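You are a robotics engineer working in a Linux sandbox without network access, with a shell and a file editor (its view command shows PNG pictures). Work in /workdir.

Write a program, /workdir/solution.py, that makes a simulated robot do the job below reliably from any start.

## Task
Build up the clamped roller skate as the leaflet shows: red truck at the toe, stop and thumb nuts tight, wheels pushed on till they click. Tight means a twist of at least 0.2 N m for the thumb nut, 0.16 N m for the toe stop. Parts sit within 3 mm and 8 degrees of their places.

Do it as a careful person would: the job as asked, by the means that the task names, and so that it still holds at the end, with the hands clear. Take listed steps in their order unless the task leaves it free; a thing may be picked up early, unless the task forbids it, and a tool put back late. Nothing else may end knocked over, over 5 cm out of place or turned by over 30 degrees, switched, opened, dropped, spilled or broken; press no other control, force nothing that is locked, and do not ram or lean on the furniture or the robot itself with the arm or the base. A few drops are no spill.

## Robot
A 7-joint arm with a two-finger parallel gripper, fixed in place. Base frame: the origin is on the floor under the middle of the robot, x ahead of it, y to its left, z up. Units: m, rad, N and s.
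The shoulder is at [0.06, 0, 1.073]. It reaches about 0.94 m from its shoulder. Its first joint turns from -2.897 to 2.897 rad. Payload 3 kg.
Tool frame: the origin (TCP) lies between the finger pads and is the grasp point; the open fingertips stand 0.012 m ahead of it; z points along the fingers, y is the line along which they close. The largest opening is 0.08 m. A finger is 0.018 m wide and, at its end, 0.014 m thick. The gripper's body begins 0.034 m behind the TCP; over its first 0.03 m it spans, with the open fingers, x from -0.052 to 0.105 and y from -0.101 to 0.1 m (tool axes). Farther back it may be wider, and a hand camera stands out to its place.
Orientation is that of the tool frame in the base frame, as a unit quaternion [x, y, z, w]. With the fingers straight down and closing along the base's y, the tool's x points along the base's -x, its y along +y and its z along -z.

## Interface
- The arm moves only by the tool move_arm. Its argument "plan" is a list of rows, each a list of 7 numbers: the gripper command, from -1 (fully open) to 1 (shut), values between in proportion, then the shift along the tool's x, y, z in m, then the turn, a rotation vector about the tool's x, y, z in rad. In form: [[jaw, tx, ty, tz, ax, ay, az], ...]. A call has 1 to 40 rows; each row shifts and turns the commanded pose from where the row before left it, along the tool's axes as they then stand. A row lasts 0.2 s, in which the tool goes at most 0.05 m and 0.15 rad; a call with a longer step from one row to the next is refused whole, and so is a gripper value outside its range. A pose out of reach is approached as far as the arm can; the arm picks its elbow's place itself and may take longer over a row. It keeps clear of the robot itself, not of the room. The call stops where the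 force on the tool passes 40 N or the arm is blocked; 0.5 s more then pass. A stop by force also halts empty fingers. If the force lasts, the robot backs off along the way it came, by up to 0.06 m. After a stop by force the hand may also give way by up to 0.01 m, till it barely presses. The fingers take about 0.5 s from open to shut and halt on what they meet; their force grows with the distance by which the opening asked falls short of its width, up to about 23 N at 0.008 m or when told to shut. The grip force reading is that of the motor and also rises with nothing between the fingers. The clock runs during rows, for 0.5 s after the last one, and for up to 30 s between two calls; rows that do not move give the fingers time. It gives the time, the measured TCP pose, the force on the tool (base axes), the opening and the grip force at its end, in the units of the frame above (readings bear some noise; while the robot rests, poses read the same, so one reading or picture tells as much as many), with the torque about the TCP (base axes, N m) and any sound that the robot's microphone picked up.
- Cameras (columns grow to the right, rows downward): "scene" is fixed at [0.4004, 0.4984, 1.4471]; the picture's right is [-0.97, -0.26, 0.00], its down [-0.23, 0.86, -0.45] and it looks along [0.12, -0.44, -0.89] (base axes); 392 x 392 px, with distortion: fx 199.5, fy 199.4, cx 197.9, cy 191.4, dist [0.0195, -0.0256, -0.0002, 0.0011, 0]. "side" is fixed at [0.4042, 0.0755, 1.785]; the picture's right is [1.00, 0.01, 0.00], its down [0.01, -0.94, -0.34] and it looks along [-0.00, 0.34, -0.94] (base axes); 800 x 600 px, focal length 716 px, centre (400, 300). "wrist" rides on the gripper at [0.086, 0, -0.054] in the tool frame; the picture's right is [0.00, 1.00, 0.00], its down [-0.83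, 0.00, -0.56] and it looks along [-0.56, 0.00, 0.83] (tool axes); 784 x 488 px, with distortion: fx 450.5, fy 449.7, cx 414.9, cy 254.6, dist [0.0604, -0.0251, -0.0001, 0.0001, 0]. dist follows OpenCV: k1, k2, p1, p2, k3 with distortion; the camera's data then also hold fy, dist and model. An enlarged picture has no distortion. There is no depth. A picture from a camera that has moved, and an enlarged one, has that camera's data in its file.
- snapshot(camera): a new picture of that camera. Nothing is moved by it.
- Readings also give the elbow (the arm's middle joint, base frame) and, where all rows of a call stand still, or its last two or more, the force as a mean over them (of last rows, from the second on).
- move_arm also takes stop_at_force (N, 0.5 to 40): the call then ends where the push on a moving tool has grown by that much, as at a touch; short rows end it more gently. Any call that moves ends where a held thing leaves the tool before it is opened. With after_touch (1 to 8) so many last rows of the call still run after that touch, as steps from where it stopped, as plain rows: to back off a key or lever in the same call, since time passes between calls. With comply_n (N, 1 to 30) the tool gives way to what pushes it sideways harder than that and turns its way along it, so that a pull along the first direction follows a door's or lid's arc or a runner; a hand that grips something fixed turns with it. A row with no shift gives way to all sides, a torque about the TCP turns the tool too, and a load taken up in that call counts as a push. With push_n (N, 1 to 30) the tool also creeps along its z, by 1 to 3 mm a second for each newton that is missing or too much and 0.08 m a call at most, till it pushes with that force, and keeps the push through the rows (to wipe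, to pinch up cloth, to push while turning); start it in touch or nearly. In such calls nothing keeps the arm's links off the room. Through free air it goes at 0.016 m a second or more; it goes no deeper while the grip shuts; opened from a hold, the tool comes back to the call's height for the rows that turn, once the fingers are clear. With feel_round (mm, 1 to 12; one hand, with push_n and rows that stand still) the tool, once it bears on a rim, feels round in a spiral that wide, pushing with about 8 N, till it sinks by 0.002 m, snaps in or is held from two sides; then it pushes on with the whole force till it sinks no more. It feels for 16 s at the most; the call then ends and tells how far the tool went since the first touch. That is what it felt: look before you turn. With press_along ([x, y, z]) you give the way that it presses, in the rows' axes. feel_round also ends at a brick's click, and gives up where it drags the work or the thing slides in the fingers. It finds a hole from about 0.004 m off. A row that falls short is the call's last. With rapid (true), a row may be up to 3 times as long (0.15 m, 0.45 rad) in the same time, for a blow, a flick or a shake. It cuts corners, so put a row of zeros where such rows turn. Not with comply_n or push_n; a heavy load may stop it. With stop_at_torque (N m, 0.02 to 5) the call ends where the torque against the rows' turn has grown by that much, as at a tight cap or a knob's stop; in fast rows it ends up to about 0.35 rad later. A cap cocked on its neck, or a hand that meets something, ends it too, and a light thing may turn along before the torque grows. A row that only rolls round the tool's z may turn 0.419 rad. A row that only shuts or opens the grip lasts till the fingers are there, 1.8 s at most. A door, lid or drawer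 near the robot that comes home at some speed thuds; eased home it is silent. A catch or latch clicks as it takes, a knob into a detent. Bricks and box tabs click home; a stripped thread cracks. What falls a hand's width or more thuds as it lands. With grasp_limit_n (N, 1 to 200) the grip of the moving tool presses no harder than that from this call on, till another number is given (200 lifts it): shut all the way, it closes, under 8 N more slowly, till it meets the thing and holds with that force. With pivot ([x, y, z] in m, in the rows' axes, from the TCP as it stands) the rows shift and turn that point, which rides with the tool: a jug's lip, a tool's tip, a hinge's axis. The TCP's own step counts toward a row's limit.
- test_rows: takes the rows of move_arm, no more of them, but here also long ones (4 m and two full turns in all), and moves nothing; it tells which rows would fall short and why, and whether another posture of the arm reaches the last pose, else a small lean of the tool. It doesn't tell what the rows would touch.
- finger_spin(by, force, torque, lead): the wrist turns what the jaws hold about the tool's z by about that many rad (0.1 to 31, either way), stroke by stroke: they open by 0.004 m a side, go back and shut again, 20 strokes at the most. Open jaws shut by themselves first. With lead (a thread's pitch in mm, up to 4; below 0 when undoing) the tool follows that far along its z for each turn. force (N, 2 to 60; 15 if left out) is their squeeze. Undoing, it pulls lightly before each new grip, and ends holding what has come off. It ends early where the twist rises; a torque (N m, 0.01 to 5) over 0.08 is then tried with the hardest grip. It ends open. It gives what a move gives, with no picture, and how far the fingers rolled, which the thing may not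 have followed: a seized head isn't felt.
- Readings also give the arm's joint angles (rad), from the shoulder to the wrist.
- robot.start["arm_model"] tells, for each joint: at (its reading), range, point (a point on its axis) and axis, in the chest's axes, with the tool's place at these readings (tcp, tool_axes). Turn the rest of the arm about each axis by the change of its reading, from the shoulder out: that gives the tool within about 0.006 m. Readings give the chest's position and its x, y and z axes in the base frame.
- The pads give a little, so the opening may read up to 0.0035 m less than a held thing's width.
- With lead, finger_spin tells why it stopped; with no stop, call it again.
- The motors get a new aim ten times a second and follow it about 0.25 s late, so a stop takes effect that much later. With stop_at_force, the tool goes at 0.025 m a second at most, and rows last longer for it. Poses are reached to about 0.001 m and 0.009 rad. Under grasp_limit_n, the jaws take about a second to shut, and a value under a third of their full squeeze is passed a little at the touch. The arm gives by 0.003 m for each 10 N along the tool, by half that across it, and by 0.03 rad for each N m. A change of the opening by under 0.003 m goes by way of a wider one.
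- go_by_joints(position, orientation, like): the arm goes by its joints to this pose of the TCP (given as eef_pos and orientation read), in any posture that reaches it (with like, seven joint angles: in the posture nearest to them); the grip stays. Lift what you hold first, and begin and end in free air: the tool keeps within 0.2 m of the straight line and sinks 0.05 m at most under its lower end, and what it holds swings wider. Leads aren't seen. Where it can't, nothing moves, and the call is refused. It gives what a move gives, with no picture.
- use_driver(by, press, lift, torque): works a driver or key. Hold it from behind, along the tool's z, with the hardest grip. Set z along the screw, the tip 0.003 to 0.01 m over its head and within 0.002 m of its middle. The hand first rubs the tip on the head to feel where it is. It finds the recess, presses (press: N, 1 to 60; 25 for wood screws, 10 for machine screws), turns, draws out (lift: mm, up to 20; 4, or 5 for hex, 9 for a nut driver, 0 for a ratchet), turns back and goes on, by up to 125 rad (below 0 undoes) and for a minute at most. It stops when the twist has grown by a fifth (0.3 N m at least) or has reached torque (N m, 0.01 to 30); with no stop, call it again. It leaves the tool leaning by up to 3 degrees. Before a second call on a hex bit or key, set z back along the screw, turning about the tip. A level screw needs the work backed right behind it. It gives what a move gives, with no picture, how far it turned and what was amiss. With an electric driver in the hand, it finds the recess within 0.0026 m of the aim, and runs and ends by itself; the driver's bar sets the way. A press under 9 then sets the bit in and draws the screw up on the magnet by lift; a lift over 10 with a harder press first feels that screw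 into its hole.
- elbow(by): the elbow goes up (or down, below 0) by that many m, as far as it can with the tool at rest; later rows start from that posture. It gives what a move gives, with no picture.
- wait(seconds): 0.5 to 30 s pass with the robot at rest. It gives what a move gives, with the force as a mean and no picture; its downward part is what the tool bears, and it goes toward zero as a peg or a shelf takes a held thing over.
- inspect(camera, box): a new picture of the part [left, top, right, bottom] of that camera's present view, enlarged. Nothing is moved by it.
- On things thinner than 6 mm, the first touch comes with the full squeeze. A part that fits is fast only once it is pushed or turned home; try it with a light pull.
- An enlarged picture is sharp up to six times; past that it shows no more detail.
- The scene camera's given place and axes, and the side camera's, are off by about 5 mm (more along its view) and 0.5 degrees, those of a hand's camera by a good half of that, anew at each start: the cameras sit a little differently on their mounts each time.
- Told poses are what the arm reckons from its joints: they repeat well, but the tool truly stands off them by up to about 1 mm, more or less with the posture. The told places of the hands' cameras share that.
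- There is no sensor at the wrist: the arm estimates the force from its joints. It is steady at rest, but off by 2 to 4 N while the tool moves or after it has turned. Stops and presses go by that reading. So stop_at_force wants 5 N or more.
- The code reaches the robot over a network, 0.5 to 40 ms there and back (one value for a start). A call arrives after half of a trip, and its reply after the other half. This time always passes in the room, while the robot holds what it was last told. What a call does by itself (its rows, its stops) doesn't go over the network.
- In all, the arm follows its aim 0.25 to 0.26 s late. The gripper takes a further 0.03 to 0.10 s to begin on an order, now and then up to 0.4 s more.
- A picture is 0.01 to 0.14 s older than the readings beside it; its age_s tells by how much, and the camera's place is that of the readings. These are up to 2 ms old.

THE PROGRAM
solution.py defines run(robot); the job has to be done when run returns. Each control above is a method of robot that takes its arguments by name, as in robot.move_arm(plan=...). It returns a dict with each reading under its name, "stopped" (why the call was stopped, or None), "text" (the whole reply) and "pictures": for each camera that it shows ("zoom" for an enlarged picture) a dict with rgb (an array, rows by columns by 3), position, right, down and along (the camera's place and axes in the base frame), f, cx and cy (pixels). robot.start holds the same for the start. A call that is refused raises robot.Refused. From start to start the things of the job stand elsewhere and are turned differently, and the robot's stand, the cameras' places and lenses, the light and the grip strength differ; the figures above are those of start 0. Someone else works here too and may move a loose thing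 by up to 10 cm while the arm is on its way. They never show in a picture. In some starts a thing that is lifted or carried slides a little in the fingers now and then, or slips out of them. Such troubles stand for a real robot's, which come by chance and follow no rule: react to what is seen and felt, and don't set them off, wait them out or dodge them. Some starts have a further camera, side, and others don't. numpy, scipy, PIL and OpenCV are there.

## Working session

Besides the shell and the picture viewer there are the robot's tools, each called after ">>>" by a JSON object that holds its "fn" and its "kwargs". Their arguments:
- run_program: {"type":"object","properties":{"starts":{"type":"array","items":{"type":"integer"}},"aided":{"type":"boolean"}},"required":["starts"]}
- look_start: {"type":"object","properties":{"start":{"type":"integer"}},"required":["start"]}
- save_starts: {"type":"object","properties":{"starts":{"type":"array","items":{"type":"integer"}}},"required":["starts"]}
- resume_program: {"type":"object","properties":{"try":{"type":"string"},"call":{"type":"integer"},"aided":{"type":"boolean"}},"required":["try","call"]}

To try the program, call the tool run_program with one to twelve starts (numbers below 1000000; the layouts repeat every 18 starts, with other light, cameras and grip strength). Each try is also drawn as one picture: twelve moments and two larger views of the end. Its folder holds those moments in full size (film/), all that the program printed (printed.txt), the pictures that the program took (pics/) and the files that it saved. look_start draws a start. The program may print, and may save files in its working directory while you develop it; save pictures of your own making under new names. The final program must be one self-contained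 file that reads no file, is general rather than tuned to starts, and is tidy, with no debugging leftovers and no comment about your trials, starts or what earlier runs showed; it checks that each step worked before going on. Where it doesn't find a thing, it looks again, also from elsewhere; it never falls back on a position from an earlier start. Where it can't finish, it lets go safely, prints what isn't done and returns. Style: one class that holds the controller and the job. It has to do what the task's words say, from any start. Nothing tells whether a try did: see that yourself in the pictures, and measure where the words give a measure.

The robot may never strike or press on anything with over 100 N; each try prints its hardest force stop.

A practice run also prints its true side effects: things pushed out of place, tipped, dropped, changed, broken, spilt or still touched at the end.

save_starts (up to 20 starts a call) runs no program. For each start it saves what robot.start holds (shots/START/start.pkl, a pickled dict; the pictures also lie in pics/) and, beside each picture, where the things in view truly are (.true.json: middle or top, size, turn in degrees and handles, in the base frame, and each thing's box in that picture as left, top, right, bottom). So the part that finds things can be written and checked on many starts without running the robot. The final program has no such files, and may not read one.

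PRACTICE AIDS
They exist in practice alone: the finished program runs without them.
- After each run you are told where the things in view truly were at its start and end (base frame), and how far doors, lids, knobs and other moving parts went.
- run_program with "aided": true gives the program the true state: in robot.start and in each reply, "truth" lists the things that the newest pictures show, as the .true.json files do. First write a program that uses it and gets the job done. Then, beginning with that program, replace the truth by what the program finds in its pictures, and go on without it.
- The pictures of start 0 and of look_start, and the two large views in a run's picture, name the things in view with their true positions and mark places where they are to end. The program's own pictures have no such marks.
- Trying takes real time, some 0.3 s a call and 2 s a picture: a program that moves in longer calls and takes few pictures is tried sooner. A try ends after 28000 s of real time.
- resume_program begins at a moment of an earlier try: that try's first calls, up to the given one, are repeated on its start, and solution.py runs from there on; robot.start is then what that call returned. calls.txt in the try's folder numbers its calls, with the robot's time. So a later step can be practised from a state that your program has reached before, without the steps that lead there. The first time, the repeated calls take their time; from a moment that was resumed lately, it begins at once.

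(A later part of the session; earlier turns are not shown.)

```bash
cd /workdir; cat src/3_vision.py src/4_arm.py
```

```text
# --------------------------------------------------------------------------------------- pictures

def make_view(picture, correction, tool, gap):
    """An undistorted picture with the pose of its camera, as told and as corrected."""
    K = np.array([[picture['f'], 0, picture['cx'] - 0.5],
                  [0, picture.get('fy', picture['f']), picture['cy'] - 0.5], [0, 0, 1]])
    rgb, border = np.ascontiguousarray(picture['rgb'], np.uint8), 3
    if picture.get('dist') is not None:
        maps = cv2.initUndistortRectifyMap(K, np.array(picture['dist'], float), None, K, rgb.shape[1::-1], cv2.CV_32FC1)
        rgb, border = cv2.remap(rgb, *maps, cv2.INTER_CUBIC, borderMode=cv2.BORDER_REPLICATE), 12
    told = frame(picture['position'], picture['along'], picture['right'])
    return Record(focal=K.diagonal()[:2], middle=K[:2, 2], size=np.array(rgb.shape[1::-1]), rgb=rgb, blurs={},
                  border=border, told=told, T=told @ correction, tool=tool, screens=fingers(tool, gap))


def project(view, points):
    c = (np.asarray(points) - view.T[:3, 3]) @ view.T[:3, :3]
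    return c[..., :2] / np.maximum(c[..., 2:], 1e-3) * view.focal + view.middle


def inside(view, uv):
    return ((uv > view.border) & (uv < view.size - 1 - view.border)).all(-1)


def sample(image, uv):
    uv = uv.astype(np.float32)
    return cv2.remap(image, uv[..., 0], uv[..., 1], cv2.INTER_LINEAR, borderMode=cv2.BORDER_REPLICATE)


def blur(image, sigma):
    return cv2.GaussianBlur(image.astype(np.float32), (0, 0), sigma)


def split_colours(rgb):
    """Brightness, red against blue, and green against both."""
    r, g, b = np.moveaxis(rgb, -1, 0)
    return (r + g + b) / 3, (r - b) / (r + g + b + 40), (2 * g - r - b) / (r + g + b + 40)


def tones(view, level=0):
    """The picture that edges are sought in, each level blurred twice as much as the one before."""
    if level not in view.blurs:
        light, warm, green = split_colours(blur(view.rgb, 0.9 * 2 ** level))
        view.blurs[level] = np.dstack([0.3 * np.sqrt(light + 4), 3 * warm, 2 * green])
    return view.blurs[level]


def silhouette(view, things):
    """Where the things, as (shape, pose), cover the picture."""
    mask = np.zeros(view.size[::-1], np.uint8)
    for shape, T in things:
        for piece in shape.pieces:
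            points = apply(T, piece.corners if piece.radius < 0.1 else shape.skin)
            points = points[apply(inv(view.T), points)[:, 2] > 0.02]
            if len(points):
                cv2.fillConvexPoly(mask, cv2.convexHull(np.rint(project(view, points)).astype(np.int32)), 1)
    return mask


def ramp(x, zero, one):
    return np.clip((x - zero) / (one - zero), 0, 1)


def white_balance(views):
    """The gains that bring the commonest colour, the bench's wood, to a set tone."""
    pixels = np.vstack([view.rgb[::4, ::4].reshape(-1, 3) for view in views]).astype(np.float32)
    hues = np.column_stack(split_colours(pixels)[1:])
    return np.float32([165, 128, 90]) / np.median(pixels[length(hues - np.median(hues, 0)) < 0.03], 0)


def likeness(view, colour, gains):
    """How much each pixel looks like the colour, from 0 to 1."""
    light, warm, green = split_colours(blur(view.rgb, max(0.9, view.focal[0] / 1200)) * gains)
    if colour == 'blue':
        return ramp(warm, 0.02, -0.06) * ramp(green, 0, -0.04)
    if colour == 'teal':
        return ramp(warm, 0.04, -0.04) * ramp(green, 0.03, 0.07)
    if colour == 'yellow':
        return ramp(warm, 0.12, 0.2) * ramp(green, 0.03, 0.07)
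    if colour == 'orange':
        return ramp(warm, 0.25, 0.32) * ramp(green, -0.06, -0.1) * ramp(green + 0.6 * warm, -0.03, 0.03)
    if colour == 'red':
        return ramp(green, -0.08, -0.14) * ramp(green + 0.6 * warm, 0.03, -0.03)
    plain = ramp(abs(green), 0.06, 0.03) * ramp(warm, -0.06, -0.02)
    if colour == 'black':
        return plain * ramp(light + 300 * warm, 125, 95) * ramp(warm, 0.24, 0.18)
    grey = plain * ramp(warm + light / 4000, 0.21, 0.14) * ramp(light, 35, 60) * ramp(green, -0.03, -0.012)
    return np.maximum(grey, ramp(view.rgb.min(2).astype(np.float32), 215, 235))


# ---------------------------------------------------------------------------------- fitting shapes

def find_edges(view, uv, normal, reach):
    """How far along each normal the likeliest step in the picture lies (px), and how high it is."""
    level = int(np.clip(np.log2(reach / 4), 0, 3))
    s, gap = np.linspace(-1, 1, 21) * reach, 1.2 * 2 ** level
    line, across = uv[:, None] + normal[:, None] * s[:, None], normal[:, None] * gap
    image = tones(view, level)
    g = length(sample(image, line + across) - sample(image, line - across))
    peak = (g[:, 1:-1] >= g[:, :-2]) & (g[:, 1:-1] >= g[:, 2:])
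    k = np.argmax(peak * np.sqrt(g[:, 1:-1]) * np.exp(-0.7 * (s[1:-1] / reach) ** 2), 1) + 1
    i = np.arange(len(uv))
    a, b, c = g[i, k - 1], g[i, k], g[i, k + 1]
    fine = np.clip(0.5 * (a - c) / np.minimum(a - 2 * b + c, -1e-6), -0.5, 0.5)
    return s[k] + fine * (s[1] - s[0]), b * peak[i, k - 1]


def edge_errors(shape, T, view, reach, screens):
    """The offsets (m) of the picture's edges from those of the shape at T, and their derivatives
    by a shift and turn of the shape and of the camera, each in its own frame."""
    eye = view.T[:3, 3]
    local, runs = contour(shape, apply(inv(T), eye))
    points = apply(T, local)
    uv = project(view, points)
    seen = inside(view, uv)
    for other, at in screens:
        if seen.any():
            seen[seen] = ~hides(other, at, points[seen], eye)
    if seen.sum() < 5:
        return None
    local, runs, points, uv = local[seen], runs[seen], points[seen], uv[seen]
    normal = unit(project(view, points + runs @ T[:3, :3].T * 1e-4) - uv)[:, ::-1] * [1, -1]
    c = apply(inv(view.T), points)
    scale = view.focal[0] / c[:, 2]
    reach_px = max(2.5, reach * scale.mean())
    offset, height = find_edges(view, uv, normal, reach_px)
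    slope = np.column_stack([normal, -(normal * c[:, :2]).sum(1) / c[:, 2]])
    own = slope @ view.T[:3, :3].T @ T[:3, :3]
    strength, spread = ramp(height, 0.04, 0.22), 0.7 if reach > 2.5 * MM else 0.4
    return Record(offset=offset / scale, weight=strength / (1 + (offset / (spread * reach_px)) ** 2) ** 2,
                  by_shape=np.hstack([own, cross(local, own)]), by_camera=-np.hstack([slope, cross(c, slope)]),
                  support=strength * np.exp(-(offset / max(1.0, 0.3 * reach_px)) ** 2))


def guess(T, shifts, turns, axes=np.eye(4), about=(0, 0, 0)):
    """A pose to start a fit from, with how far it may be off along (mm) and round (degrees) the axes."""
    own, sway = T[:3, :3].T @ axes[:3, :3], np.zeros((6, 6))
    sway[:3, :3], sway[3:, 3:] = own * np.multiply(shifts, MM), own * np.multiply(turns, DEG)
    sway[:3, 3:] = np.cross(about, sway[3:, 3:].T).T
    return Record(T=T, sway=sway, moved=np.zeros(6), score=0.0, merit=0.0)


def fit_step(shape, fit, views, reach, screens):
    """Scores a fit by the edges that the pictures bear out, and moves it toward them within its sway."""
    normal, pull, support = np.eye(6), -fit.moved, [np.zeros(5)]
    for view, hiding in zip(views, screens):
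        e = edge_errors(shape, fit.T, view, reach, hiding)
        if e:
            J = e.by_shape @ fit.sway
            weight = e.weight / (2 * (0.2 * MM + reach / 6) ** 2)
            normal, pull = normal + J.T @ (J * weight[:, None]), pull + J.T @ (weight * e.offset)
            support.append(e.support)
    change, support = np.linalg.solve(normal, pull), np.concatenate(support)
    step = fit.sway @ change
    fit.T, fit.moved = fit.T @ pose(step[:3], step[3:]), fit.moved + change
    fit.score, fit.merit = support.mean(), (support - 0.25).sum()


def colour_inside(shape, T, view, mask):
    """The mask's sum over the shape's silhouette and the silhouette's known area, in square mm."""
    corners = [np.rint(project(view, apply(T, piece.corners))).clip(-2000, 2000).astype(np.int32) for piece in shape.pieces]
    low, high = np.vstack(corners).min(0).clip(0), np.vstack(corners).max(0).clip(0) + 1
    part = mask[low[1]:high[1], low[0]:high[0]]
    if not part.size:
        return np.zeros(2)
    cover = np.zeros(part.shape, np.uint8)
    for uv in corners:
        cv2.fillConvexPoly(cover, cv2.convexHull(uv - low), 1)
    values = part[(cover > 0) & np.isfinite(part)]
    return np.array([values.sum(), len(values)]) * (length(T[:3, 3] - view.T[:3, 3]) / view.focal[0] / MM) ** 2


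def best_fit(shape, fits, views, reaches, screens=(), masks=()):
    """Fits every guess with ever shorter reaches (mm), dropping the worse half after each.
    With masks of the shape's colour, covering that colour counts too."""
    around = apply(fits[0].T, shape.centre) + block(*[(-1, 0, 1)] * 3) / MM * (shape.radius + 10 * MM)
    screens = [[s for s in [*view.screens, *screens] if may_hide(*s, around, view.T[:3, 3])] for view in views]
    for n, reach in enumerate(reaches):
        for fit in fits:
            fit_step(shape, fit, views, reach * MM, screens)
            if n and masks:
                total, area = sum(colour_inside(shape, fit.T, view, mask) for view, mask in zip(views, masks))
                fit.colour = total / (area + 1)
                fit.merit += (total - 0.4 * area) / (4 * shape.grain / MM)
        fits = sorted(fits, key=lambda fit: -fit.merit)[:max(3, len(fits) // 2) if n else None]
    return fits[0]


def search_flat(views, lines, where, half, yaws, cell):
    """The poses near where at which a level outline matches the views best, best first."""
    n = fft.next_fast_len(int(2 * (half + length(lines).max()) / cell))
    ticks = (np.arange(2 * n) - n + 0.5) * cell / 2
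    grid = apply(where, np.stack([*np.meshgrid(ticks, ticks), np.zeros((2 * n, 2 * n))], -1))
    field = np.zeros((n, n), np.complex64)
    for view in views:
        uv = project(view, grid)
        down, right = np.gradient(sample(tones(view), uv), axis=(0, 1))
        edge = ((right + 1j * down) ** 2).sum(-1) * inside(view, uv)
        edge /= abs(edge) + 0.003
        field += cv2.resize(blur(np.dstack([edge.real, edge.imag]), 1.5), (n, n), interpolation=cv2.INTER_AREA) @ [1, 1j]
    spectrum, (points, runs) = fft.fft2(field), along_lines(lines, cell / 2)
    points, runs = points[:, :2] @ [1, 1j], runs[:, :2] @ [1, 1j]
    spots = ticks[::2] + cell / 4
    best, best_yaw = np.full((n, n), -1.0), np.zeros((n, n))
    for yaw in yaws:
        at, kernel = points * np.exp(1j * yaw) / cell, np.zeros((n, n), np.complex64)
        np.add.at(kernel, (np.rint(at.imag).astype(int), np.rint(at.real).astype(int)), -(runs * np.exp(1j * yaw)) ** 2)
        score = fft.ifft2(spectrum * fft.fft2(kernel).conj()).real / len(points) / len(views)
        best_yaw[score > best] = yaw
        best = np.maximum(best, score)
    best[np.maximum.outer(abs(spots), abs(spots)) > half] = -1
    return [where @ pose([spots[c], spots[r], 0], Z * best_yaw[r, c]) for r, c in peaks(best, 5, -1)]


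def peaks(field, apart, least):
    """The rows and columns of the field's local maxima above least, highest first."""
    rows, cols = np.nonzero((field == cv2.dilate(field, np.ones((apart, apart)))) & (field > least))
    return [(rows[k], cols[k]) for k in np.argsort(-field[rows, cols])[:40]]


def shift_by_pads(view):
    """The shift of the camera that best puts dark inside the pads' edges and light outside."""
    points, runs = along_lines(PAD_LINES, 1.5 * MM)
    outward = np.where(abs(runs[:, 2:]) > 0.5, np.sign(points[:, 1:2]) * Y, Z) * 0.4 * MM
    shifts = block(np.arange(-9, 9, 0.6), np.arange(-9, 9, 0.6), np.arange(-14, 14.5))
    light, score = tones(view)[..., 0].copy(), 0
    for side in (1, -1):
        c = apply(inv(view.told) @ view.tool, points + side * outward) - shifts[:, None]
        score = score + side * sample(light, c[..., :2] / c[..., 2:] * view.focal + view.middle)
    return shifts[np.argmax(np.sqrt(score.clip(0)).sum(1))]


def calibrate(views, skate, correction):
    """Fits the skate's pose and the correction of the camera's pose to the views, and returns both."""
    error = np.r_[correction[:3, 3], rotvec_of(correction)]
    prior = np.diag((0.3 * MM / np.array([1, 1, 1, 1e-5, 1e-5, 1, 0.005, 0.005, 0.005, 0.006, 0.006, 0.006])) ** 2)
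    for reach in np.array([3, 3, 2, 2, 1.5, 1, 1, 0.7, 0.7]) * MM:
        normal, pull = prior.copy(), -prior @ np.r_[np.zeros(6), error]
        for view in views:
            view.T = view.told @ pose(error[:3], error[3:])
            for e, moves in ((edge_errors(SKATE, skate, view, reach, view.screens), 1),
                             (edge_errors(PAD_EDGES, view.tool, view, reach / 2, []), 0)):
                if e:
                    J = np.hstack([e.by_shape * moves, e.by_camera])
                    normal += 0.05 * J.T @ (J * e.weight[:, None])
                    pull += 0.05 * J.T @ (e.weight * e.offset)
        change = np.linalg.solve(normal, pull)
        skate, error = skate @ pose(change[:3], Z * change[5]), error + change[6:]
    return skate, pose(error[:3], error[3:])


# ------------------------------------------------------------------------------ finding loose parts

def mask_of(kind, view, gains, screens):
    """Where the picture has the part's colour. It is NaN over the screens."""
    mask = likeness(view, kind.colour, gains)
    mask[cv2.dilate(silhouette(view, [*view.screens, *screens]), np.ones((5, 5))) > 0] = np.nan
    return mask


def spots_of(views, masks, plane, radius):
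    """Places on the plane where most pictures show a patch of about that radius in their masks."""
    cell = 3
    grid = apply(plane, block(np.arange(-210, 330, cell), np.arange(-540, 540, cell), [0])).reshape(180, -1, 3)
    votes, count = 0, 1
    for view, mask in zip(views, masks):
        uv = project(view, grid)
        flat = np.where(inside(view, uv), sample(mask, uv), np.nan)
        votes, count = votes + np.nan_to_num(flat), count + ~np.isnan(flat)
    share, sigma = votes / count * (count > 2), radius / MM / cell / 2
    field = blur(share, sigma) - 0.8 * blur(share, 3 * sigma)
    return [grid[k] for k in peaks(field, int(3 * sigma) | 1, max(0.04, field.max() / 4))]


def outlines_of(shape):
    """Evenly spread directions, and 64 points on the shape's edges as they show from each."""
    if not hasattr(shape, 'outlines'):
        k = np.arange(150)
        rise = 1 - (2 * k + 1) / len(k)
        ways = np.column_stack([np.sqrt(1 - rise ** 2) * np.cos(2.4 * k), np.sqrt(1 - rise ** 2) * np.sin(2.4 * k), rise])
        edges = [np.hstack(contour(shape, shape.centre + 0.3 * way)) for way in ways]
        edges = np.float32([e[np.linspace(0, len(e) - 1, 64).astype(int)] for e in edges])
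        shape.outlines = ways, edges[..., :3] - np.float32(shape.centre), edges[..., 3:]
    return shape.outlines


def patch_of(view, mask, centre, half):
    """A square round centre as the view shows it, at two pixels to the millimetre. Gives its pose,
    its distance, and side by side the edges that run in each of six directions and the mask."""
    T = frame(centre, centre - view.T[:3, 3], view.T[:3, 0])
    ticks = np.arange(-half, half, 0.5 * MM)
    uv = project(view, apply(T, np.stack([*np.meshgrid(ticks, ticks), np.zeros((len(ticks),) * 2)], -1)))
    far, known = length(centre - view.T[:3, 3]), inside(view, uv)
    down, right = np.gradient(sample(tones(view, int(view.focal[0] * MM / far > 4)), uv), axis=(0, 1))
    edge = ((right + 1j * down) ** 2).sum(-1) * known
    edge /= abs(edge) + 0.003
    layers = [(-2 * (edge * np.exp(-1j * k * np.pi / 3)).real - abs(edge)).clip(0) for k in range(6)]
    return T, far, np.hstack([*layers, np.nan_to_num(np.where(known, sample(mask, uv), np.nan), nan=0.3)])


def rough_poses(shape, centre, views, masks, floor, spread):
    """Poses near centre that suit the views' edges and masks, found by many random climbs."""
    dice, (ways, edges, runs) = np.random.default_rng(0), outlines_of(shape)
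    half, many = shape.radius + 3 * spread, 3 if shape is TRUCK else 1
    skin = np.float32(dice.permutation(shape.skin[abs(shape.skin[:, 1]) < 40 * MM])[:32] - shape.centre)
    patches = [patch_of(view, mask, centre, half) for view, mask in zip(views, masks)]
    places, turns = dice.normal(0, spread, (2000 * many, 3)), Rotation.random(2000 * many, dice)
    for keep, size in zip((160, 130, 110, 90, 70, 60, 50, 40, 30, 20, 14, 8), np.geomspace(3, 0.7, 12)):
        R = turns.as_matrix().astype(np.float32)
        score = -30 * (floor - centre[2] - places[:, 2] - (R[:, 2] @ skin.T).min(1)).clip(0)
        for T, far, layers in patches:
            own, side = R.transpose(0, 2, 1) @ np.float32(T[:3, :3]), len(layers)
            k = np.argmin(own[..., 2] @ ways.T, 1)
            c = np.concatenate([edges[k] @ own, skin @ own], 1) + np.float32(places @ T[:3, :3])[:, None]
            uv = ((c[..., :2] / (1 + c[..., 2:] / np.float32(far)) + np.float32(half)) * 2000).clip(0, side - 1)
            x, y = np.moveaxis(runs[k] @ own[..., :2], -1, 0)
            uv[:, :64, 0] += np.rint(np.arctan2(y, x) * (6 / np.pi)).astype(int) % 6 * side
            uv[:, 64:, 0] += 6 * side
            seen = sample(blur(layers, 1.6 * size), uv)
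            score += (np.tanh(seen[:, :64] * (1 + 1.5 * size)).mean(1) + 0.7 * seen[:, 64:].mean(1)) / len(views)
        score = score.reshape(-1, 10)
        best = (np.arange(len(score)) * 10 + score.argmax(1))[np.argsort(-score.max(1))[:keep * many]].repeat(10)
        jolt = dice.normal(0, size * MM, (len(best), 6)) * (np.arange(len(best)) % 10 > 0)[:, None]
        places = places[best] + 0.6 * jolt[:, :3]
        turns = Rotation.from_rotvec(jolt[:, 3:] / min(shape.radius * 0.7, 20 * MM)) * turns[best]
    return [pose(centre + place, turn) @ pose(-shape.centre) for place, turn in zip(places[::10], turns.as_rotvec()[::10])]


def fit_part(kind, centre, views, masks, screens, floor, known=()):
    """The best pose of a part near centre, trying the known poses and those turned over too."""
    shape = kind.shape
    poses = rough_poses(shape, centre, views, masks, floor, 2 * MM + shape.radius / 10)
    poses += [*known, *(T @ pose(Z * kind.band.sum(), Y * np.pi) for T in poses[:2])]
    poses = [T for T in poses if apply(T, shape.corners)[:, 2].min() > floor - 6 * MM] or poses
    fit = best_fit(shape, [guess(T, 4, 12, about=shape.centre) for T in poses], views,
                   [2.5, 2.5, 2, 2, 1.5, 1.5, 1.2, 1.2], screens, masks)
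    if shape is TRUCK:
        return fit
    ends = [frame(middle, way * np.sign(fit.T[2, 2])) @ pose(-Z * kind.band.mean())
            for middle in [apply(fit.T, Z * kind.band.mean())] for way in (Z, -Z)] * int(abs(fit.T[2, 2]) > 0.97)
    fits = [guess(T, 3, 0.5) for T in ends] + [guess(T, 3, 5) for T in (fit.T, fit.T @ pose(Z * kind.band.sum(), Y * np.pi))]
    return best_fit(shape, fits, views, [2, 1.5, 1.2, 1.2], screens, masks)


def right_way_round(kind, T, views):
    """Of the two poses of a part whose ends are shaped alike, the one with z up or toward a wheel's dark cap."""
    vote = T[2, 2] if kind.shape is WASHER or kind.shape is BARREL else 0
    for view, (z, sign) in product(views, ((0, -1), (30, 1)) * (kind.shape is WHEEL)):
        facing = unit(apply(inv(T), view.T[:3, 3]) - Z * z * MM)[2] * sign
        hub, rim = (np.median(sample(view.rgb, project(view, apply(T, circle(r, z)))[None])) for r in (8.5, 14))
        vote += max(0, facing - 0.2) * sign * (0.4 - hub / (rim + 1))
    return T if vote >= 0 else T @ pose(Z * kind.band.sum(), Y * np.pi)


def middle_of(part):
    return apply(part.T, part.kind.shape.centre)


def find_parts(kind, count, views, masks, screens, floor, known, spots):
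    """Up to count parts of a kind, sought first in the known poses and then at the spots."""
    shape, parts = kind.shape, []
    for T, centre in [(T, apply(T, shape.centre)) for T in known] + [(None, spot) for spot in spots]:
        sure = [middle_of(part) for part in parts if part.score > kind.sure]
        if len(sure) >= count:
            break
        showing = [(view, mask) for view, mask in zip(views, masks) if inside(view, project(view, centre))
                   and np.isfinite(sample(mask, project(view, centre)[None, None]))]
        if len(showing) < 2 or any(length(centre - other) < shape.radius for other in sure):
            continue
        near, own = zip(*sorted(showing, key=lambda pair: length(pair[0].T[:3, 3] - centre))[:3])
        fit = (fit_part(kind, centre, near, own, screens, floor) if T is None else
               best_fit(shape, [guess(T, 1.5, 2)], near, [3, 2, 1.5, 1.2], screens, own))
        part = Record(kind=kind, T=fit.T, score=fit.score)
        twins = [other for other in parts if length(middle_of(other) - middle_of(part)) < shape.radius]
        if fit.score > 0.2 and fit.colour > 0.4 and all(other.score < fit.score for other in twins):
            parts = [other for other in parts if not any(other is twin for twin in twins)] + [part]
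    return sorted(parts, key=lambda part: -part.score)[:count]


def find_furniture(views, skate):
    """The poses of the left and the right parts board and of the leaflet."""
    screens, found = [(BOOT, skate), (SKATE, skate)], []
    for side in (1, -1):
        where = skate @ pose(np.array([0, side * 205, TABLE + 8]) * MM)
        poses = search_flat(views, BOARD_OUTLINE, where, 0.08, np.arange(-30, 31, 1.5) * DEG, 2.5 * MM)
        found.append(best_fit(BOARD, [guess(T, (5, 5, 0.3), (0, 0, 2)) for T in poses[:3]], views, [5, 3, 2, 2], screens))
    where = skate @ pose(np.array([230, 0, TABLE + 3]) * MM)
    poses = search_flat(views, block([0], (-210, 210), [0])[None], where, 0.1, np.arange(-20, 21) * DEG, 2.5 * MM)
    fits = [guess(T @ pose([0, y * MM, -3 * MM]), (5, 20, 0.5), (0, 0, 2)) for T in poses[:3] for y in range(-60, 61, 20)]
    return [*found, best_fit(LEAFLET, fits, views, [15, 10, 6, 4, 3, 2], screens)]


def homes_of(shape, boards):
    """The poses in which the boards hold parts of that shape."""
    homes = []
    for board, inward in zip(boards, (-1, 1)):
        if shape is WASHER:
            homes += [board @ pose(place) for place in block([25], (0, 55 * inward), [10])]
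        if shape is WHEEL:
            homes += [board @ frame(place + Y * inward * 15 * MM, -inward * Y) for place in block([-121], (-40, 40), [28])]
        if shape is TRUCK:
            homes += [board @ pose(np.array([85, 0, 20]) * MM)]
    return homes
# ---------------------------------------------------------------------------------------- the arm

def make_arm(start):
    """The arm's model, with the wrist's place in the tool's frame and its greatest distance from the shoulder."""
    model = start['arm_model']
    chest = frame(start['chest position'], start['chest axes'][2], start['chest axes'][0])
    tool, points = frame(model['tcp'], model['tool_axes'][2], model['tool_axes'][0]), np.array(model['point'])
    return Record(chest=chest, tool=tool, points=points, axes=np.array(model['axis']), at=np.array(model['at']),
                  limits=np.array(model['range']), shoulder=apply(chest, points[0]), wrist=apply(inv(tool), points[4]),
                  span=length(points[[0, 4]] - points[3]).sum())


def forward(arm, q):
    """The tool's pose, its Jacobian and the joints' places at the joint angles q."""
    T, axes, places = arm.chest, [], []
    for axis, point, change in zip(arm.axes, arm.points, q - arm.at):
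        axes.append(T[:3, :3] @ axis)
        places.append(apply(T, point))
        link = turned(axis * change)
        link[:3, 3] = point - link[:3, :3] @ point
        T = T @ link
    T, axes, places = T @ arm.tool, np.array(axes), np.array(places)
    return T, np.vstack([cross(axes, T[:3, 3] - places).T, axes.T]), places


def wrist_pose(arm, T):
    """About where the wrist is when the tool is at T and the elbow is high."""
    x, y, _ = (arm.shoulder + 0.3 * Z - T[:3, 3]) @ T[:3, :3]
    return T @ pose(Z * arm.wrist[2], Z * math.atan2(y, x)) @ pose(X * math.hypot(*arm.wrist[:2]))


def stretch_cost(arm, T):
    """What it costs to reach out as far as T."""
    return max(0, 1.25 - (arm.span - length(wrist_pose(arm, T)[:3, 3] - arm.shoulder)) / (16 * MM)) ** 6


def posture_for(arm, T, seed=None):
    """Joint angles with the elbow high and off the limits that put the tool at T, or None."""
    low, high = arm.limits.T + [[0.06], [-0.06]]
    high[1], low[3] = 1.45, 0.62
    q = seed
    if seed is None:
        toward = T[:3, 3] - 0.2 * T[:3, 2] - arm.shoulder
        swing, middle = np.arctan2(toward[1], toward[0]), arm.limits[6].mean()
        roll = swing - np.arctan2(T[0, 1] + T[1, 0], T[0, 0] - T[1, 1]) + np.pi
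        q = np.array([swing, 0.3, 0, 1.9, 0, 1, (roll - middle + np.pi) % (2 * np.pi) - np.pi + middle])
    q, free = np.clip(q, low, high), np.array([1, 1, 0.05, 1, 1, 1, 1])
    for _ in range(30):
        now, J, _ = forward(arm, q)
        miss = np.r_[T[:3, 3] - now[:3, 3], rotvec_of(T @ inv(now))]
        if abs(miss).max() < 1e-3:
            return q if abs(q[2]) < 1.1 else None
        weight = free
        for _ in range(2):
            step = weight * (J.T @ np.linalg.solve((J * weight) @ J.T + 1e-4 * np.eye(6), miss))
            weight = free * ~(((q <= low) & (step < 0)) | ((q >= high) & (step > 0)))
        q = np.clip(q + step / max(1, abs(step).max() / 0.4), low, high)
    return None
```

```bash
cd /workdir; cat src/5_plan.py
```

```text
# -------------------------------------------------------------------------------- grips and routes

# How far the pieces of the wrist, the hand and its two fingers must keep from things, and had better keep.
NEEDED = np.array([1.5] * 8 + [0, 0.7] * 2) * MM
WANTED = np.array([10] * 8 + [4, 6] * 2) * MM
TRAVEL = 140 * MM


def make_solid(corners):
    """Convex pieces, given by their corners, in the form that clearances takes."""
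    planes = [np.unique(ConvexHull(points).equations.round(5), axis=0) for points in corners]
    return Record(planes=np.float32(np.vstack(planes)), faces=np.cumsum([0] + [len(p) for p in planes[:-1]]),
                  corners=np.vstack(corners), pieces=np.cumsum([0] + [len(c) for c in corners[:-1]]))


@lru_cache(None)
def hand_solid(narrow, wide):
    """The room that the hand takes while its fingers go between two openings, in whole mm."""
    finger = [np.vstack([piece.corners + Y * gap / 2 * MM for gap in (narrow, wide)]) for piece in FINGER.pieces]
    return make_solid([piece.corners for piece in HAND.pieces] + finger + [corners * [1, -1, 1] for corners in finger])


def hand_between(narrow, wide):
    return hand_solid(round(narrow / MM), round(wide / MM))


def make_room(things, floor=-1.0, travel=0.0, places=()):
    """The skins of the things from the lowest point up, with the heights of the bench and of travel.
    Away from the places where the hand works, they are thinned out."""
    points = np.vstack([apply(T, shape.skin) for shape, T in things]).astype(np.float32)
    keep = np.random.default_rng(0).random(len(points)) < (0.2 if len(places) else 1)
    for place in places:
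        keep |= length(points - np.float32(place)) < 0.14
    points = points[keep & (points[:, 2] > floor + MM)]
    return Record(points=points[np.argsort(points[:, 2])].T.copy(), floor=floor, travel=travel)


def clearances(room, T, solid):
    """How far each piece of the solid, standing at T, is from the room's things, up to 10 mm."""
    low = np.minimum.reduceat(solid.corners @ T[2, :3] + T[2, 3], solid.pieces)
    points = room.points[:, np.searchsorted(room.points[2], np.float32(low.min() - 10 * MM)):]
    points = np.float32(T[:3, :3].T) @ (points - np.float32(T[:3, 3:]))
    near = (points > np.float32(solid.corners.min(0)[:, None] - 0.01)) & (points < np.float32(solid.corners.max(0)[:, None] + 0.01))
    outside = solid.planes[:, :3] @ points[:, near[0] & near[1] & near[2]] + solid.planes[:, 3:]
    gaps = [part.max(0).min(initial=10 * MM) for part in np.split(outside, solid.faces[1:])]
    return np.minimum(gaps, low - room.floor)


def arm_gaps(arm, room, T, hand, wrist=make_solid(WRIST)):
    """The clearances of the wrist and of the hand with the tool at T."""
    return np.r_[clearances(room, wrist_pose(arm, T), wrist), clearances(room, T, hand)]


def crowding(gaps):
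    """What it costs to have the hand that near to things."""
    return (1 - gaps.clip(0) / WANTED).clip(0) ** 3 @ (WANTED / (4 * MM)) + ((NEEDED - gaps).clip(0) / MM).max()


def between(A, B, step):
    n = int(length(B[:3, 3] - A[:3, 3]) / step) + 1
    return [pose((B[:3, 3] - A[:3, 3]) * k / n) @ A for k in range(1, n + 1)]


def raised(room, T, shape=None, held=None):
    """The pose T, lifted till the hand and the held shape are at the height of travel."""
    low = apply(T, hand_between(0, 0.08).corners)[:, 2].min()
    if shape is not None:
        low = min(low, apply(T @ held, shape.corners)[:, 2].min())
    return pose(Z * max(0, room.travel - low)) @ T


def reachable(arm, room, route):
    """Whether the arm reaches all poses of the route in one posture, with its forearm clear."""
    q = None
    for T in route[::-1]:
        q = posture_for(arm, T, q)
        if q is None:
            return False
        elbow, wrist = forward(arm, q)[2][3:5]
        centre = wrist + (elbow - wrist) / 4
        if (length(room.points[:, np.searchsorted(room.points[2], centre[2] - 0.07):].T - centre) < 0.07).any():
            return False
    return True


def cheapest(options, *stages, bound=np.inf):
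    """About the cheapest of the options that passes all stages, or None. An option is a record with
    its least cost. A stage is a function that works out more of the option and gives its new cost,
    paired with how many options it may be spent on."""
    heap = sorted((option.cost, k, 0, option) for k, option in enumerate(options) if option.cost < bound)
    left = [count for _, count in stages]
    while heap:
        _, k, stage, option = heapq.heappop(heap)
        if stage == len(stages):
            return option
        if all(left[stage:]):
            left[stage] -= 1
            option.cost = stages[stage][0](option)
            if option.cost < bound:
                heapq.heappush(heap, (0.8 * option.cost - 0.15 * (stage + 1), k, stage + 1, option))
    return None


def lean_cost(lean):
    return (lean / (45 * DEG)) ** 2


def awkwardness(arm, T, before):
    """What it costs to lean the hand as in T, to reach that far, and to turn there from the pose before."""
    return lean_cost(math.acos(min(1, max(-1, -T[2, 2])))) + 0.08 * (1 - T[:3, 0] @ before[:3, 0]) + stretch_cost(arm, T)


PAD = pose(Z * 3.25 * MM)
BESIDE_RING, BESIDE_HANGER = (make_room([(make_shape(pieces + PIVOT), np.eye(4))])
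                              for pieces in (HANGER, RING + [lathe([(7, 0), (7, 35)], n=12)]))


def grip_across(kind, spin, pitch, lift, side):
    """A grip across a part's axis (degrees and mm). held is the part's pose in the tool's frame."""
    held = PAD @ turned(Y * (pitch + 180) * DEG) @ pose([side * MM, 0, -kind.band.mean() - lift * MM], Z * spin * DEG)
    line = held[:3, 3] - PAD[:3, 3] + np.linspace(*kind.band, 49)[:, None] * held[:3, 2]
    size, margin = kind.band[1] - kind.band[0], 8.75 * MM - np.maximum(abs(line[:, 0]), abs(line[:, 2]))
    share = ramp(margin, 0, MM).mean() * size / min(size, 14 * MM)
    cost = 2 * max(0, 1 - share) ** 2 + 40 * max(0, 0.33 - share) + (abs(lift) + 5 * abs(side)) / 50
    return Record(held=held, width=kind.width, beside=BESIDE_RING if kind.shape is TRUCK else None,
                  cost=cost + min(abs(pitch), 30) / 100 + 2.5 * (kind.shape is TRUCK))


def grip_on_hanger(kind, end, pitch, depth, along, roll):
    """A grip on a truck's hanger (degrees and mm)."""
    held = (pose(Z * depth * MM, Y * pitch * DEG) @ turned(X * (roll + 180) * DEG) @ turned(Z * end * DEG)
            @ pose(np.array([-27, -along, -18]) * MM))
    width = np.interp(abs(along) - 8, (0, 20, 40, 40.1), (16.3, 15.6, 12.3, 8)) * MM
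    cost = abs(along) / 15 - 1 + abs(pitch) / 40 + ((depth - 4) / 4) ** 4 + max(0, abs(pitch) - 25, abs(along) - 54)
    return Record(held=held, width=width, beside=BESIDE_HANGER, cost=cost - 0.1 * np.sign(apply(held, kind.shape.centre)[0]))


def first_grips(kind):
    """Grips to start a search from: a function, its arguments, and the steps in which they may change."""
    truck = kind.shape is TRUCK
    grips = [(grip_across, values, (0 if truck else 8, 8, 2, 2))
             for values in product(range(0, 360, 180 if truck else 15), range(-180, 180, 15), (0, 6), [0])]
    if truck:
        grips += [(grip_on_hanger, values, (0, 8, 1, 4, 6))
                  for values in product((90, -90), (-20, 0, 20), [5], (-28, -18, 18, 28), range(-180, 180, 12))]
    return grips


def least_lean(shape, T, grip):
    """The least cost of the hand's lean when it has that grip on a part at T."""
    if shape is TRUCK:
        return lean_cost(angle(-T[2, :3], grip.held[2, :3]))
    return lean_cost(angle(T[:3, 2], Z) - angle(grip.held[:3, 2], -Z))


def way_up(gaps_at, T, top):
    """The corners of a roomy way from T up to the height top, or None. gaps_at gives a pose's clearances."""
    least, cell = np.minimum(gaps_at(T) - 0.5 * MM, 3 * MM), 4 * MM
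    heap, seen = [(0, 0, [(0, 0, 0)])], set()
    while heap and len(seen) < 500:
        _, spent, cells = heapq.heappop(heap)
        x, y, z = cells[-1]
        if (x, y, z) in seen:
            continue
        seen.add((x, y, z))
        gaps = gaps_at(pose((x * cell, y * cell, z * cell)) @ T)
        if (gaps < least).any():
            continue
        if T[2, 3] + z * cell > top:
            bends = np.r_[True, np.diff(cells, 2, axis=0).any(1), True]
            return [pose(corner * cell) @ T for corner in np.array(cells)[bends]]
        spent += (1 - gaps / (7 * MM)).clip(0).max() ** 2
        for i, j, k in [(0, 0, 2)] * int(gaps.min() > 6 * MM) + list(product((-1, 0, 1), repeat=3)):
            cost = spent + 0.1 * math.hypot(i, j, k) + 2 * (z < 2 and (i, j) != (0, 0))
            heapq.heappush(heap, (cost - 0.6 * (z + k), cost, cells + [(x + i, y + j, z + k)]))
    return None


def plan_move(arm, room, part, seat, before, shunned, bound):
    """A grip on the part with the routes that pick it up and set it on the seat, or None. The fingers
    pass the part with some play, and in closing they may slide it along the bench to their middle."""
    shape = part.kind.shape
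    load, itself = make_solid([piece.corners for piece in shape.pieces]), make_room([(shape, part.T)])

    def sketch(make, values, steps):
        grip, (play, slide) = make(part.kind, *values[:-2]), values[-2:]
        T, lean = part.T @ inv(grip.held) @ pose(Y * slide * MM), least_lean(shape, seat.poses[0], grip)
        gap = grip.width + 2 * (play + abs(slide)) * MM
        cost = (grip.cost + awkwardness(arm, T, before) + lean + abs(slide) * (0.1 + abs(T[2, 1]))
                + 3 * (1 - min(play, 7) / 7) ** 2 + 9 * max(0, 2 - play, play - 8, gap / MM - 80)
                + sum(2 * max(0, 1 - np.linalg.norm((T - other) * [1, 1, 1, 30])) for other in shunned))
        return Record(make=make, values=values, steps=steps, grip=grip, T=T, lean=lean, cost=cost, gap=gap, part=part, seat=seat)

    def gauge(move):
        hand = hand_between(move.grip.width, move.gap)
        move.gaps, move.top = arm_gaps(arm, room, move.T, hand), raised(room, move.T, shape, move.grip.held)
        if move.grip.beside:
            move.gaps[2:] = np.minimum(move.gaps[2:], clearances(move.grip.beside, inv(move.grip.held), hand) + MM)
        move.cost += stretch_cost(arm, move.top)
        move.total = move.cost + crowding(move.gaps) + 2 * ((NEEDED - move.gaps).clip(0) / MM).max()
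        return move.cost + 0.4 * crowding(move.gaps)

    def in_reach(move):
        poses = [move.T, move.top] + [seat.poses[0] @ inv(move.grip.held)] * (len(seat.poses) == 1)
        return move.cost if all(posture_for(arm, T) is not None for T in poses) else np.inf

    def improve(move):
        best, dice = move, np.random.default_rng(0)
        for k in range(40 if move.total < 1.5 else 200):
            change = dice.normal(0, 1, len(move.steps)) * (dice.random(len(move.steps)) < 0.4) * 0.99 ** k
            other = sketch(move.make, best.values + change * move.steps, move.steps)
            if other.cost < best.total and change.any() and gauge(other) and other.total < best.total:
                best = other
        vars(move).update(vars(best))
        return best.total if (best.gaps > NEEDED - 0.2 * MM).all() else np.inf

    def find_put(move):
        move.put = plan_set(arm, room, shape, move.grip, seat, move.T, bound - move.cost + move.lean)
        return move.cost + move.put.cost - move.lean if move.put else np.inf

    def find_route(move):
        def gaps_at(T):
            return np.r_[arm_gaps(arm, room, T, hand_between(move.grip.width, move.gap)),
                         clearances(itself, T, hand_between(move.gap, move.gap)).min() + 3 * MM,
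                         clearances(room, T @ move.grip.held, load).min() + 2 * MM]
        move.route = way_up(gaps_at, move.T, move.top[2, 3])
        return move.cost if move.route and reachable(arm, room, [move.route[-1], move.T]) else np.inf

    options = [sketch(make, np.array([*values, 7.0, 0]), np.array([*steps, 2, 7 * (shape is not TRUCK)]))
               for make, values, steps in first_grips(part.kind)]
    return cheapest([move for move in options if move.T[2, 2] < -0.45], (gauge, 800), (in_reach, 200), (improve, 30),
                    (find_put, 30), (find_route, 10), bound=bound)


def plan_set(arm, room, shape, grip, seat, before, bound=np.inf):
    """The route by which the hand brings the held part from the height of travel to the seat."""
    hand, load = hand_between(grip.width, grip.width + 9 * MM), make_solid([piece.corners for piece in shape.pieces])

    def find_drop(put):
        if seat.host is None and clearances(room, pose(Z * 10 * MM) @ put.T @ grip.held, load).min() < 9 * MM:
            return np.inf
        while put.drop <= seat.drop:
            gaps = arm_gaps(arm, room, pose(seat.off * put.drop) @ put.T, hand)
            if (gaps > NEEDED + MM).all():
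                return put.cost + crowding(gaps) / 5 + 30 * put.drop
            put.drop += (NEEDED + 2 * MM - gaps).max()
        return np.inf

    def find_route(put):
        start, end = (pose(seat.off * way) @ put.T for way in (seat.entry + 7 * MM, put.drop))
        put.route = [raised(room, start, shape, grip.held), start, end]
        way = between(end, start, 10 * MM) + between(start, put.route[0], 15 * MM)
        free = reachable(arm, room, put.route) and all((arm_gaps(arm, room, T, hand) > NEEDED + MM).all() for T in way)
        return put.cost if free else np.inf

    poses = [T for T in np.array(seat.poses) @ inv(grip.held) if T[2, 2] < 0.05]
    return cheapest([Record(cost=awkwardness(arm, T, before), T=T, drop=0.0) for T in poses],
                    (find_drop, 200), (find_route, 24), bound=bound)


def spins(T, count=24):
    return [T @ turned(Z * 2 * np.pi * k / count) for k in range(count)]


def make_seat(T, entry, host, drop=0.0, free=True):
    """A place for a part at T on the host, which it enters along -z over the length entry. It may
    fall the last drop of that way, and is free to be turned round its axis."""
    return Record(poses=spins(T) if free else [T], off=T[:3, 2], entry=entry, drop=drop, host=host)


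def resting_seats(part, places):
    """Seats on which a part can lie at one of the level places, those that leave it upright first."""
    shape, seats = part.kind.shape, []
    if shape is TRUCK:
        attitudes = [[turned(Y * roll * DEG)] for roll in (-25, 35, -90, 90)]
    else:
        attitudes = [[np.eye(4)]] * (shape is not STOP) + [spins(turned(Y * 90 * DEG), 8)]
    for alike in attitudes:
        lying = [pose(-apply(A, shape.centre) * [1, 1, 0] - Z * apply(A, shape.corners)[:, 2].min()) @ A for A in alike]
        poses = [T @ A for place in places for T in spins(pose(place + Z * MM), 12) for A in lying]
        seats.append(Record(poses=poses, off=Z, entry=10 * MM, drop=6 * MM, host=None))
    return seats


def aimed(mount, point, yaw, slant, far):
    """The tool pose in which the camera sees the point from that far, with the hand slanted."""
    T = hand_down((0, 0, 0), yaw) @ turned(-Y * slant)
    return pose(point - apply(T @ mount, unit([0, -0.12, 1]) * far)) @ T


def plan_view(arm, room, mount, screens, points, before, earlier):
    """A tool pose at the height of travel that shows the points from another side than the earlier eyes."""
    centre, options = points.mean(0), []
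    for yaw, slant in product(np.arange(0, 360, 20) * DEG, np.array([-20, 0, 12, 24]) * DEG):
        T = aimed(mount, centre, yaw, slant, 0.17)
        ray = (T @ mount)[:3, 3] - centre
        T = pose(ray / ray[2] * (raised(room, T) - T)[2, 3]) @ T
        alike = sum(max(0, 1 - angle(ray, eye - centre) / (55 * DEG)) ** 2 for eye in earlier)
        options.append(Record(cost=2 * awkwardness(arm, T, before) + 10 * alike + 0.5 * (slant < 0), T=T, eye=(T @ mount)[:3, 3]))
    return cheapest(
        options, (lambda view: view.cost + 12 * np.any([hides(*s, points, view.eye) for s in screens], 0).mean(), 100),
        (lambda view: np.inf if posture_for(arm, view.T) is None else view.cost, 100))
```

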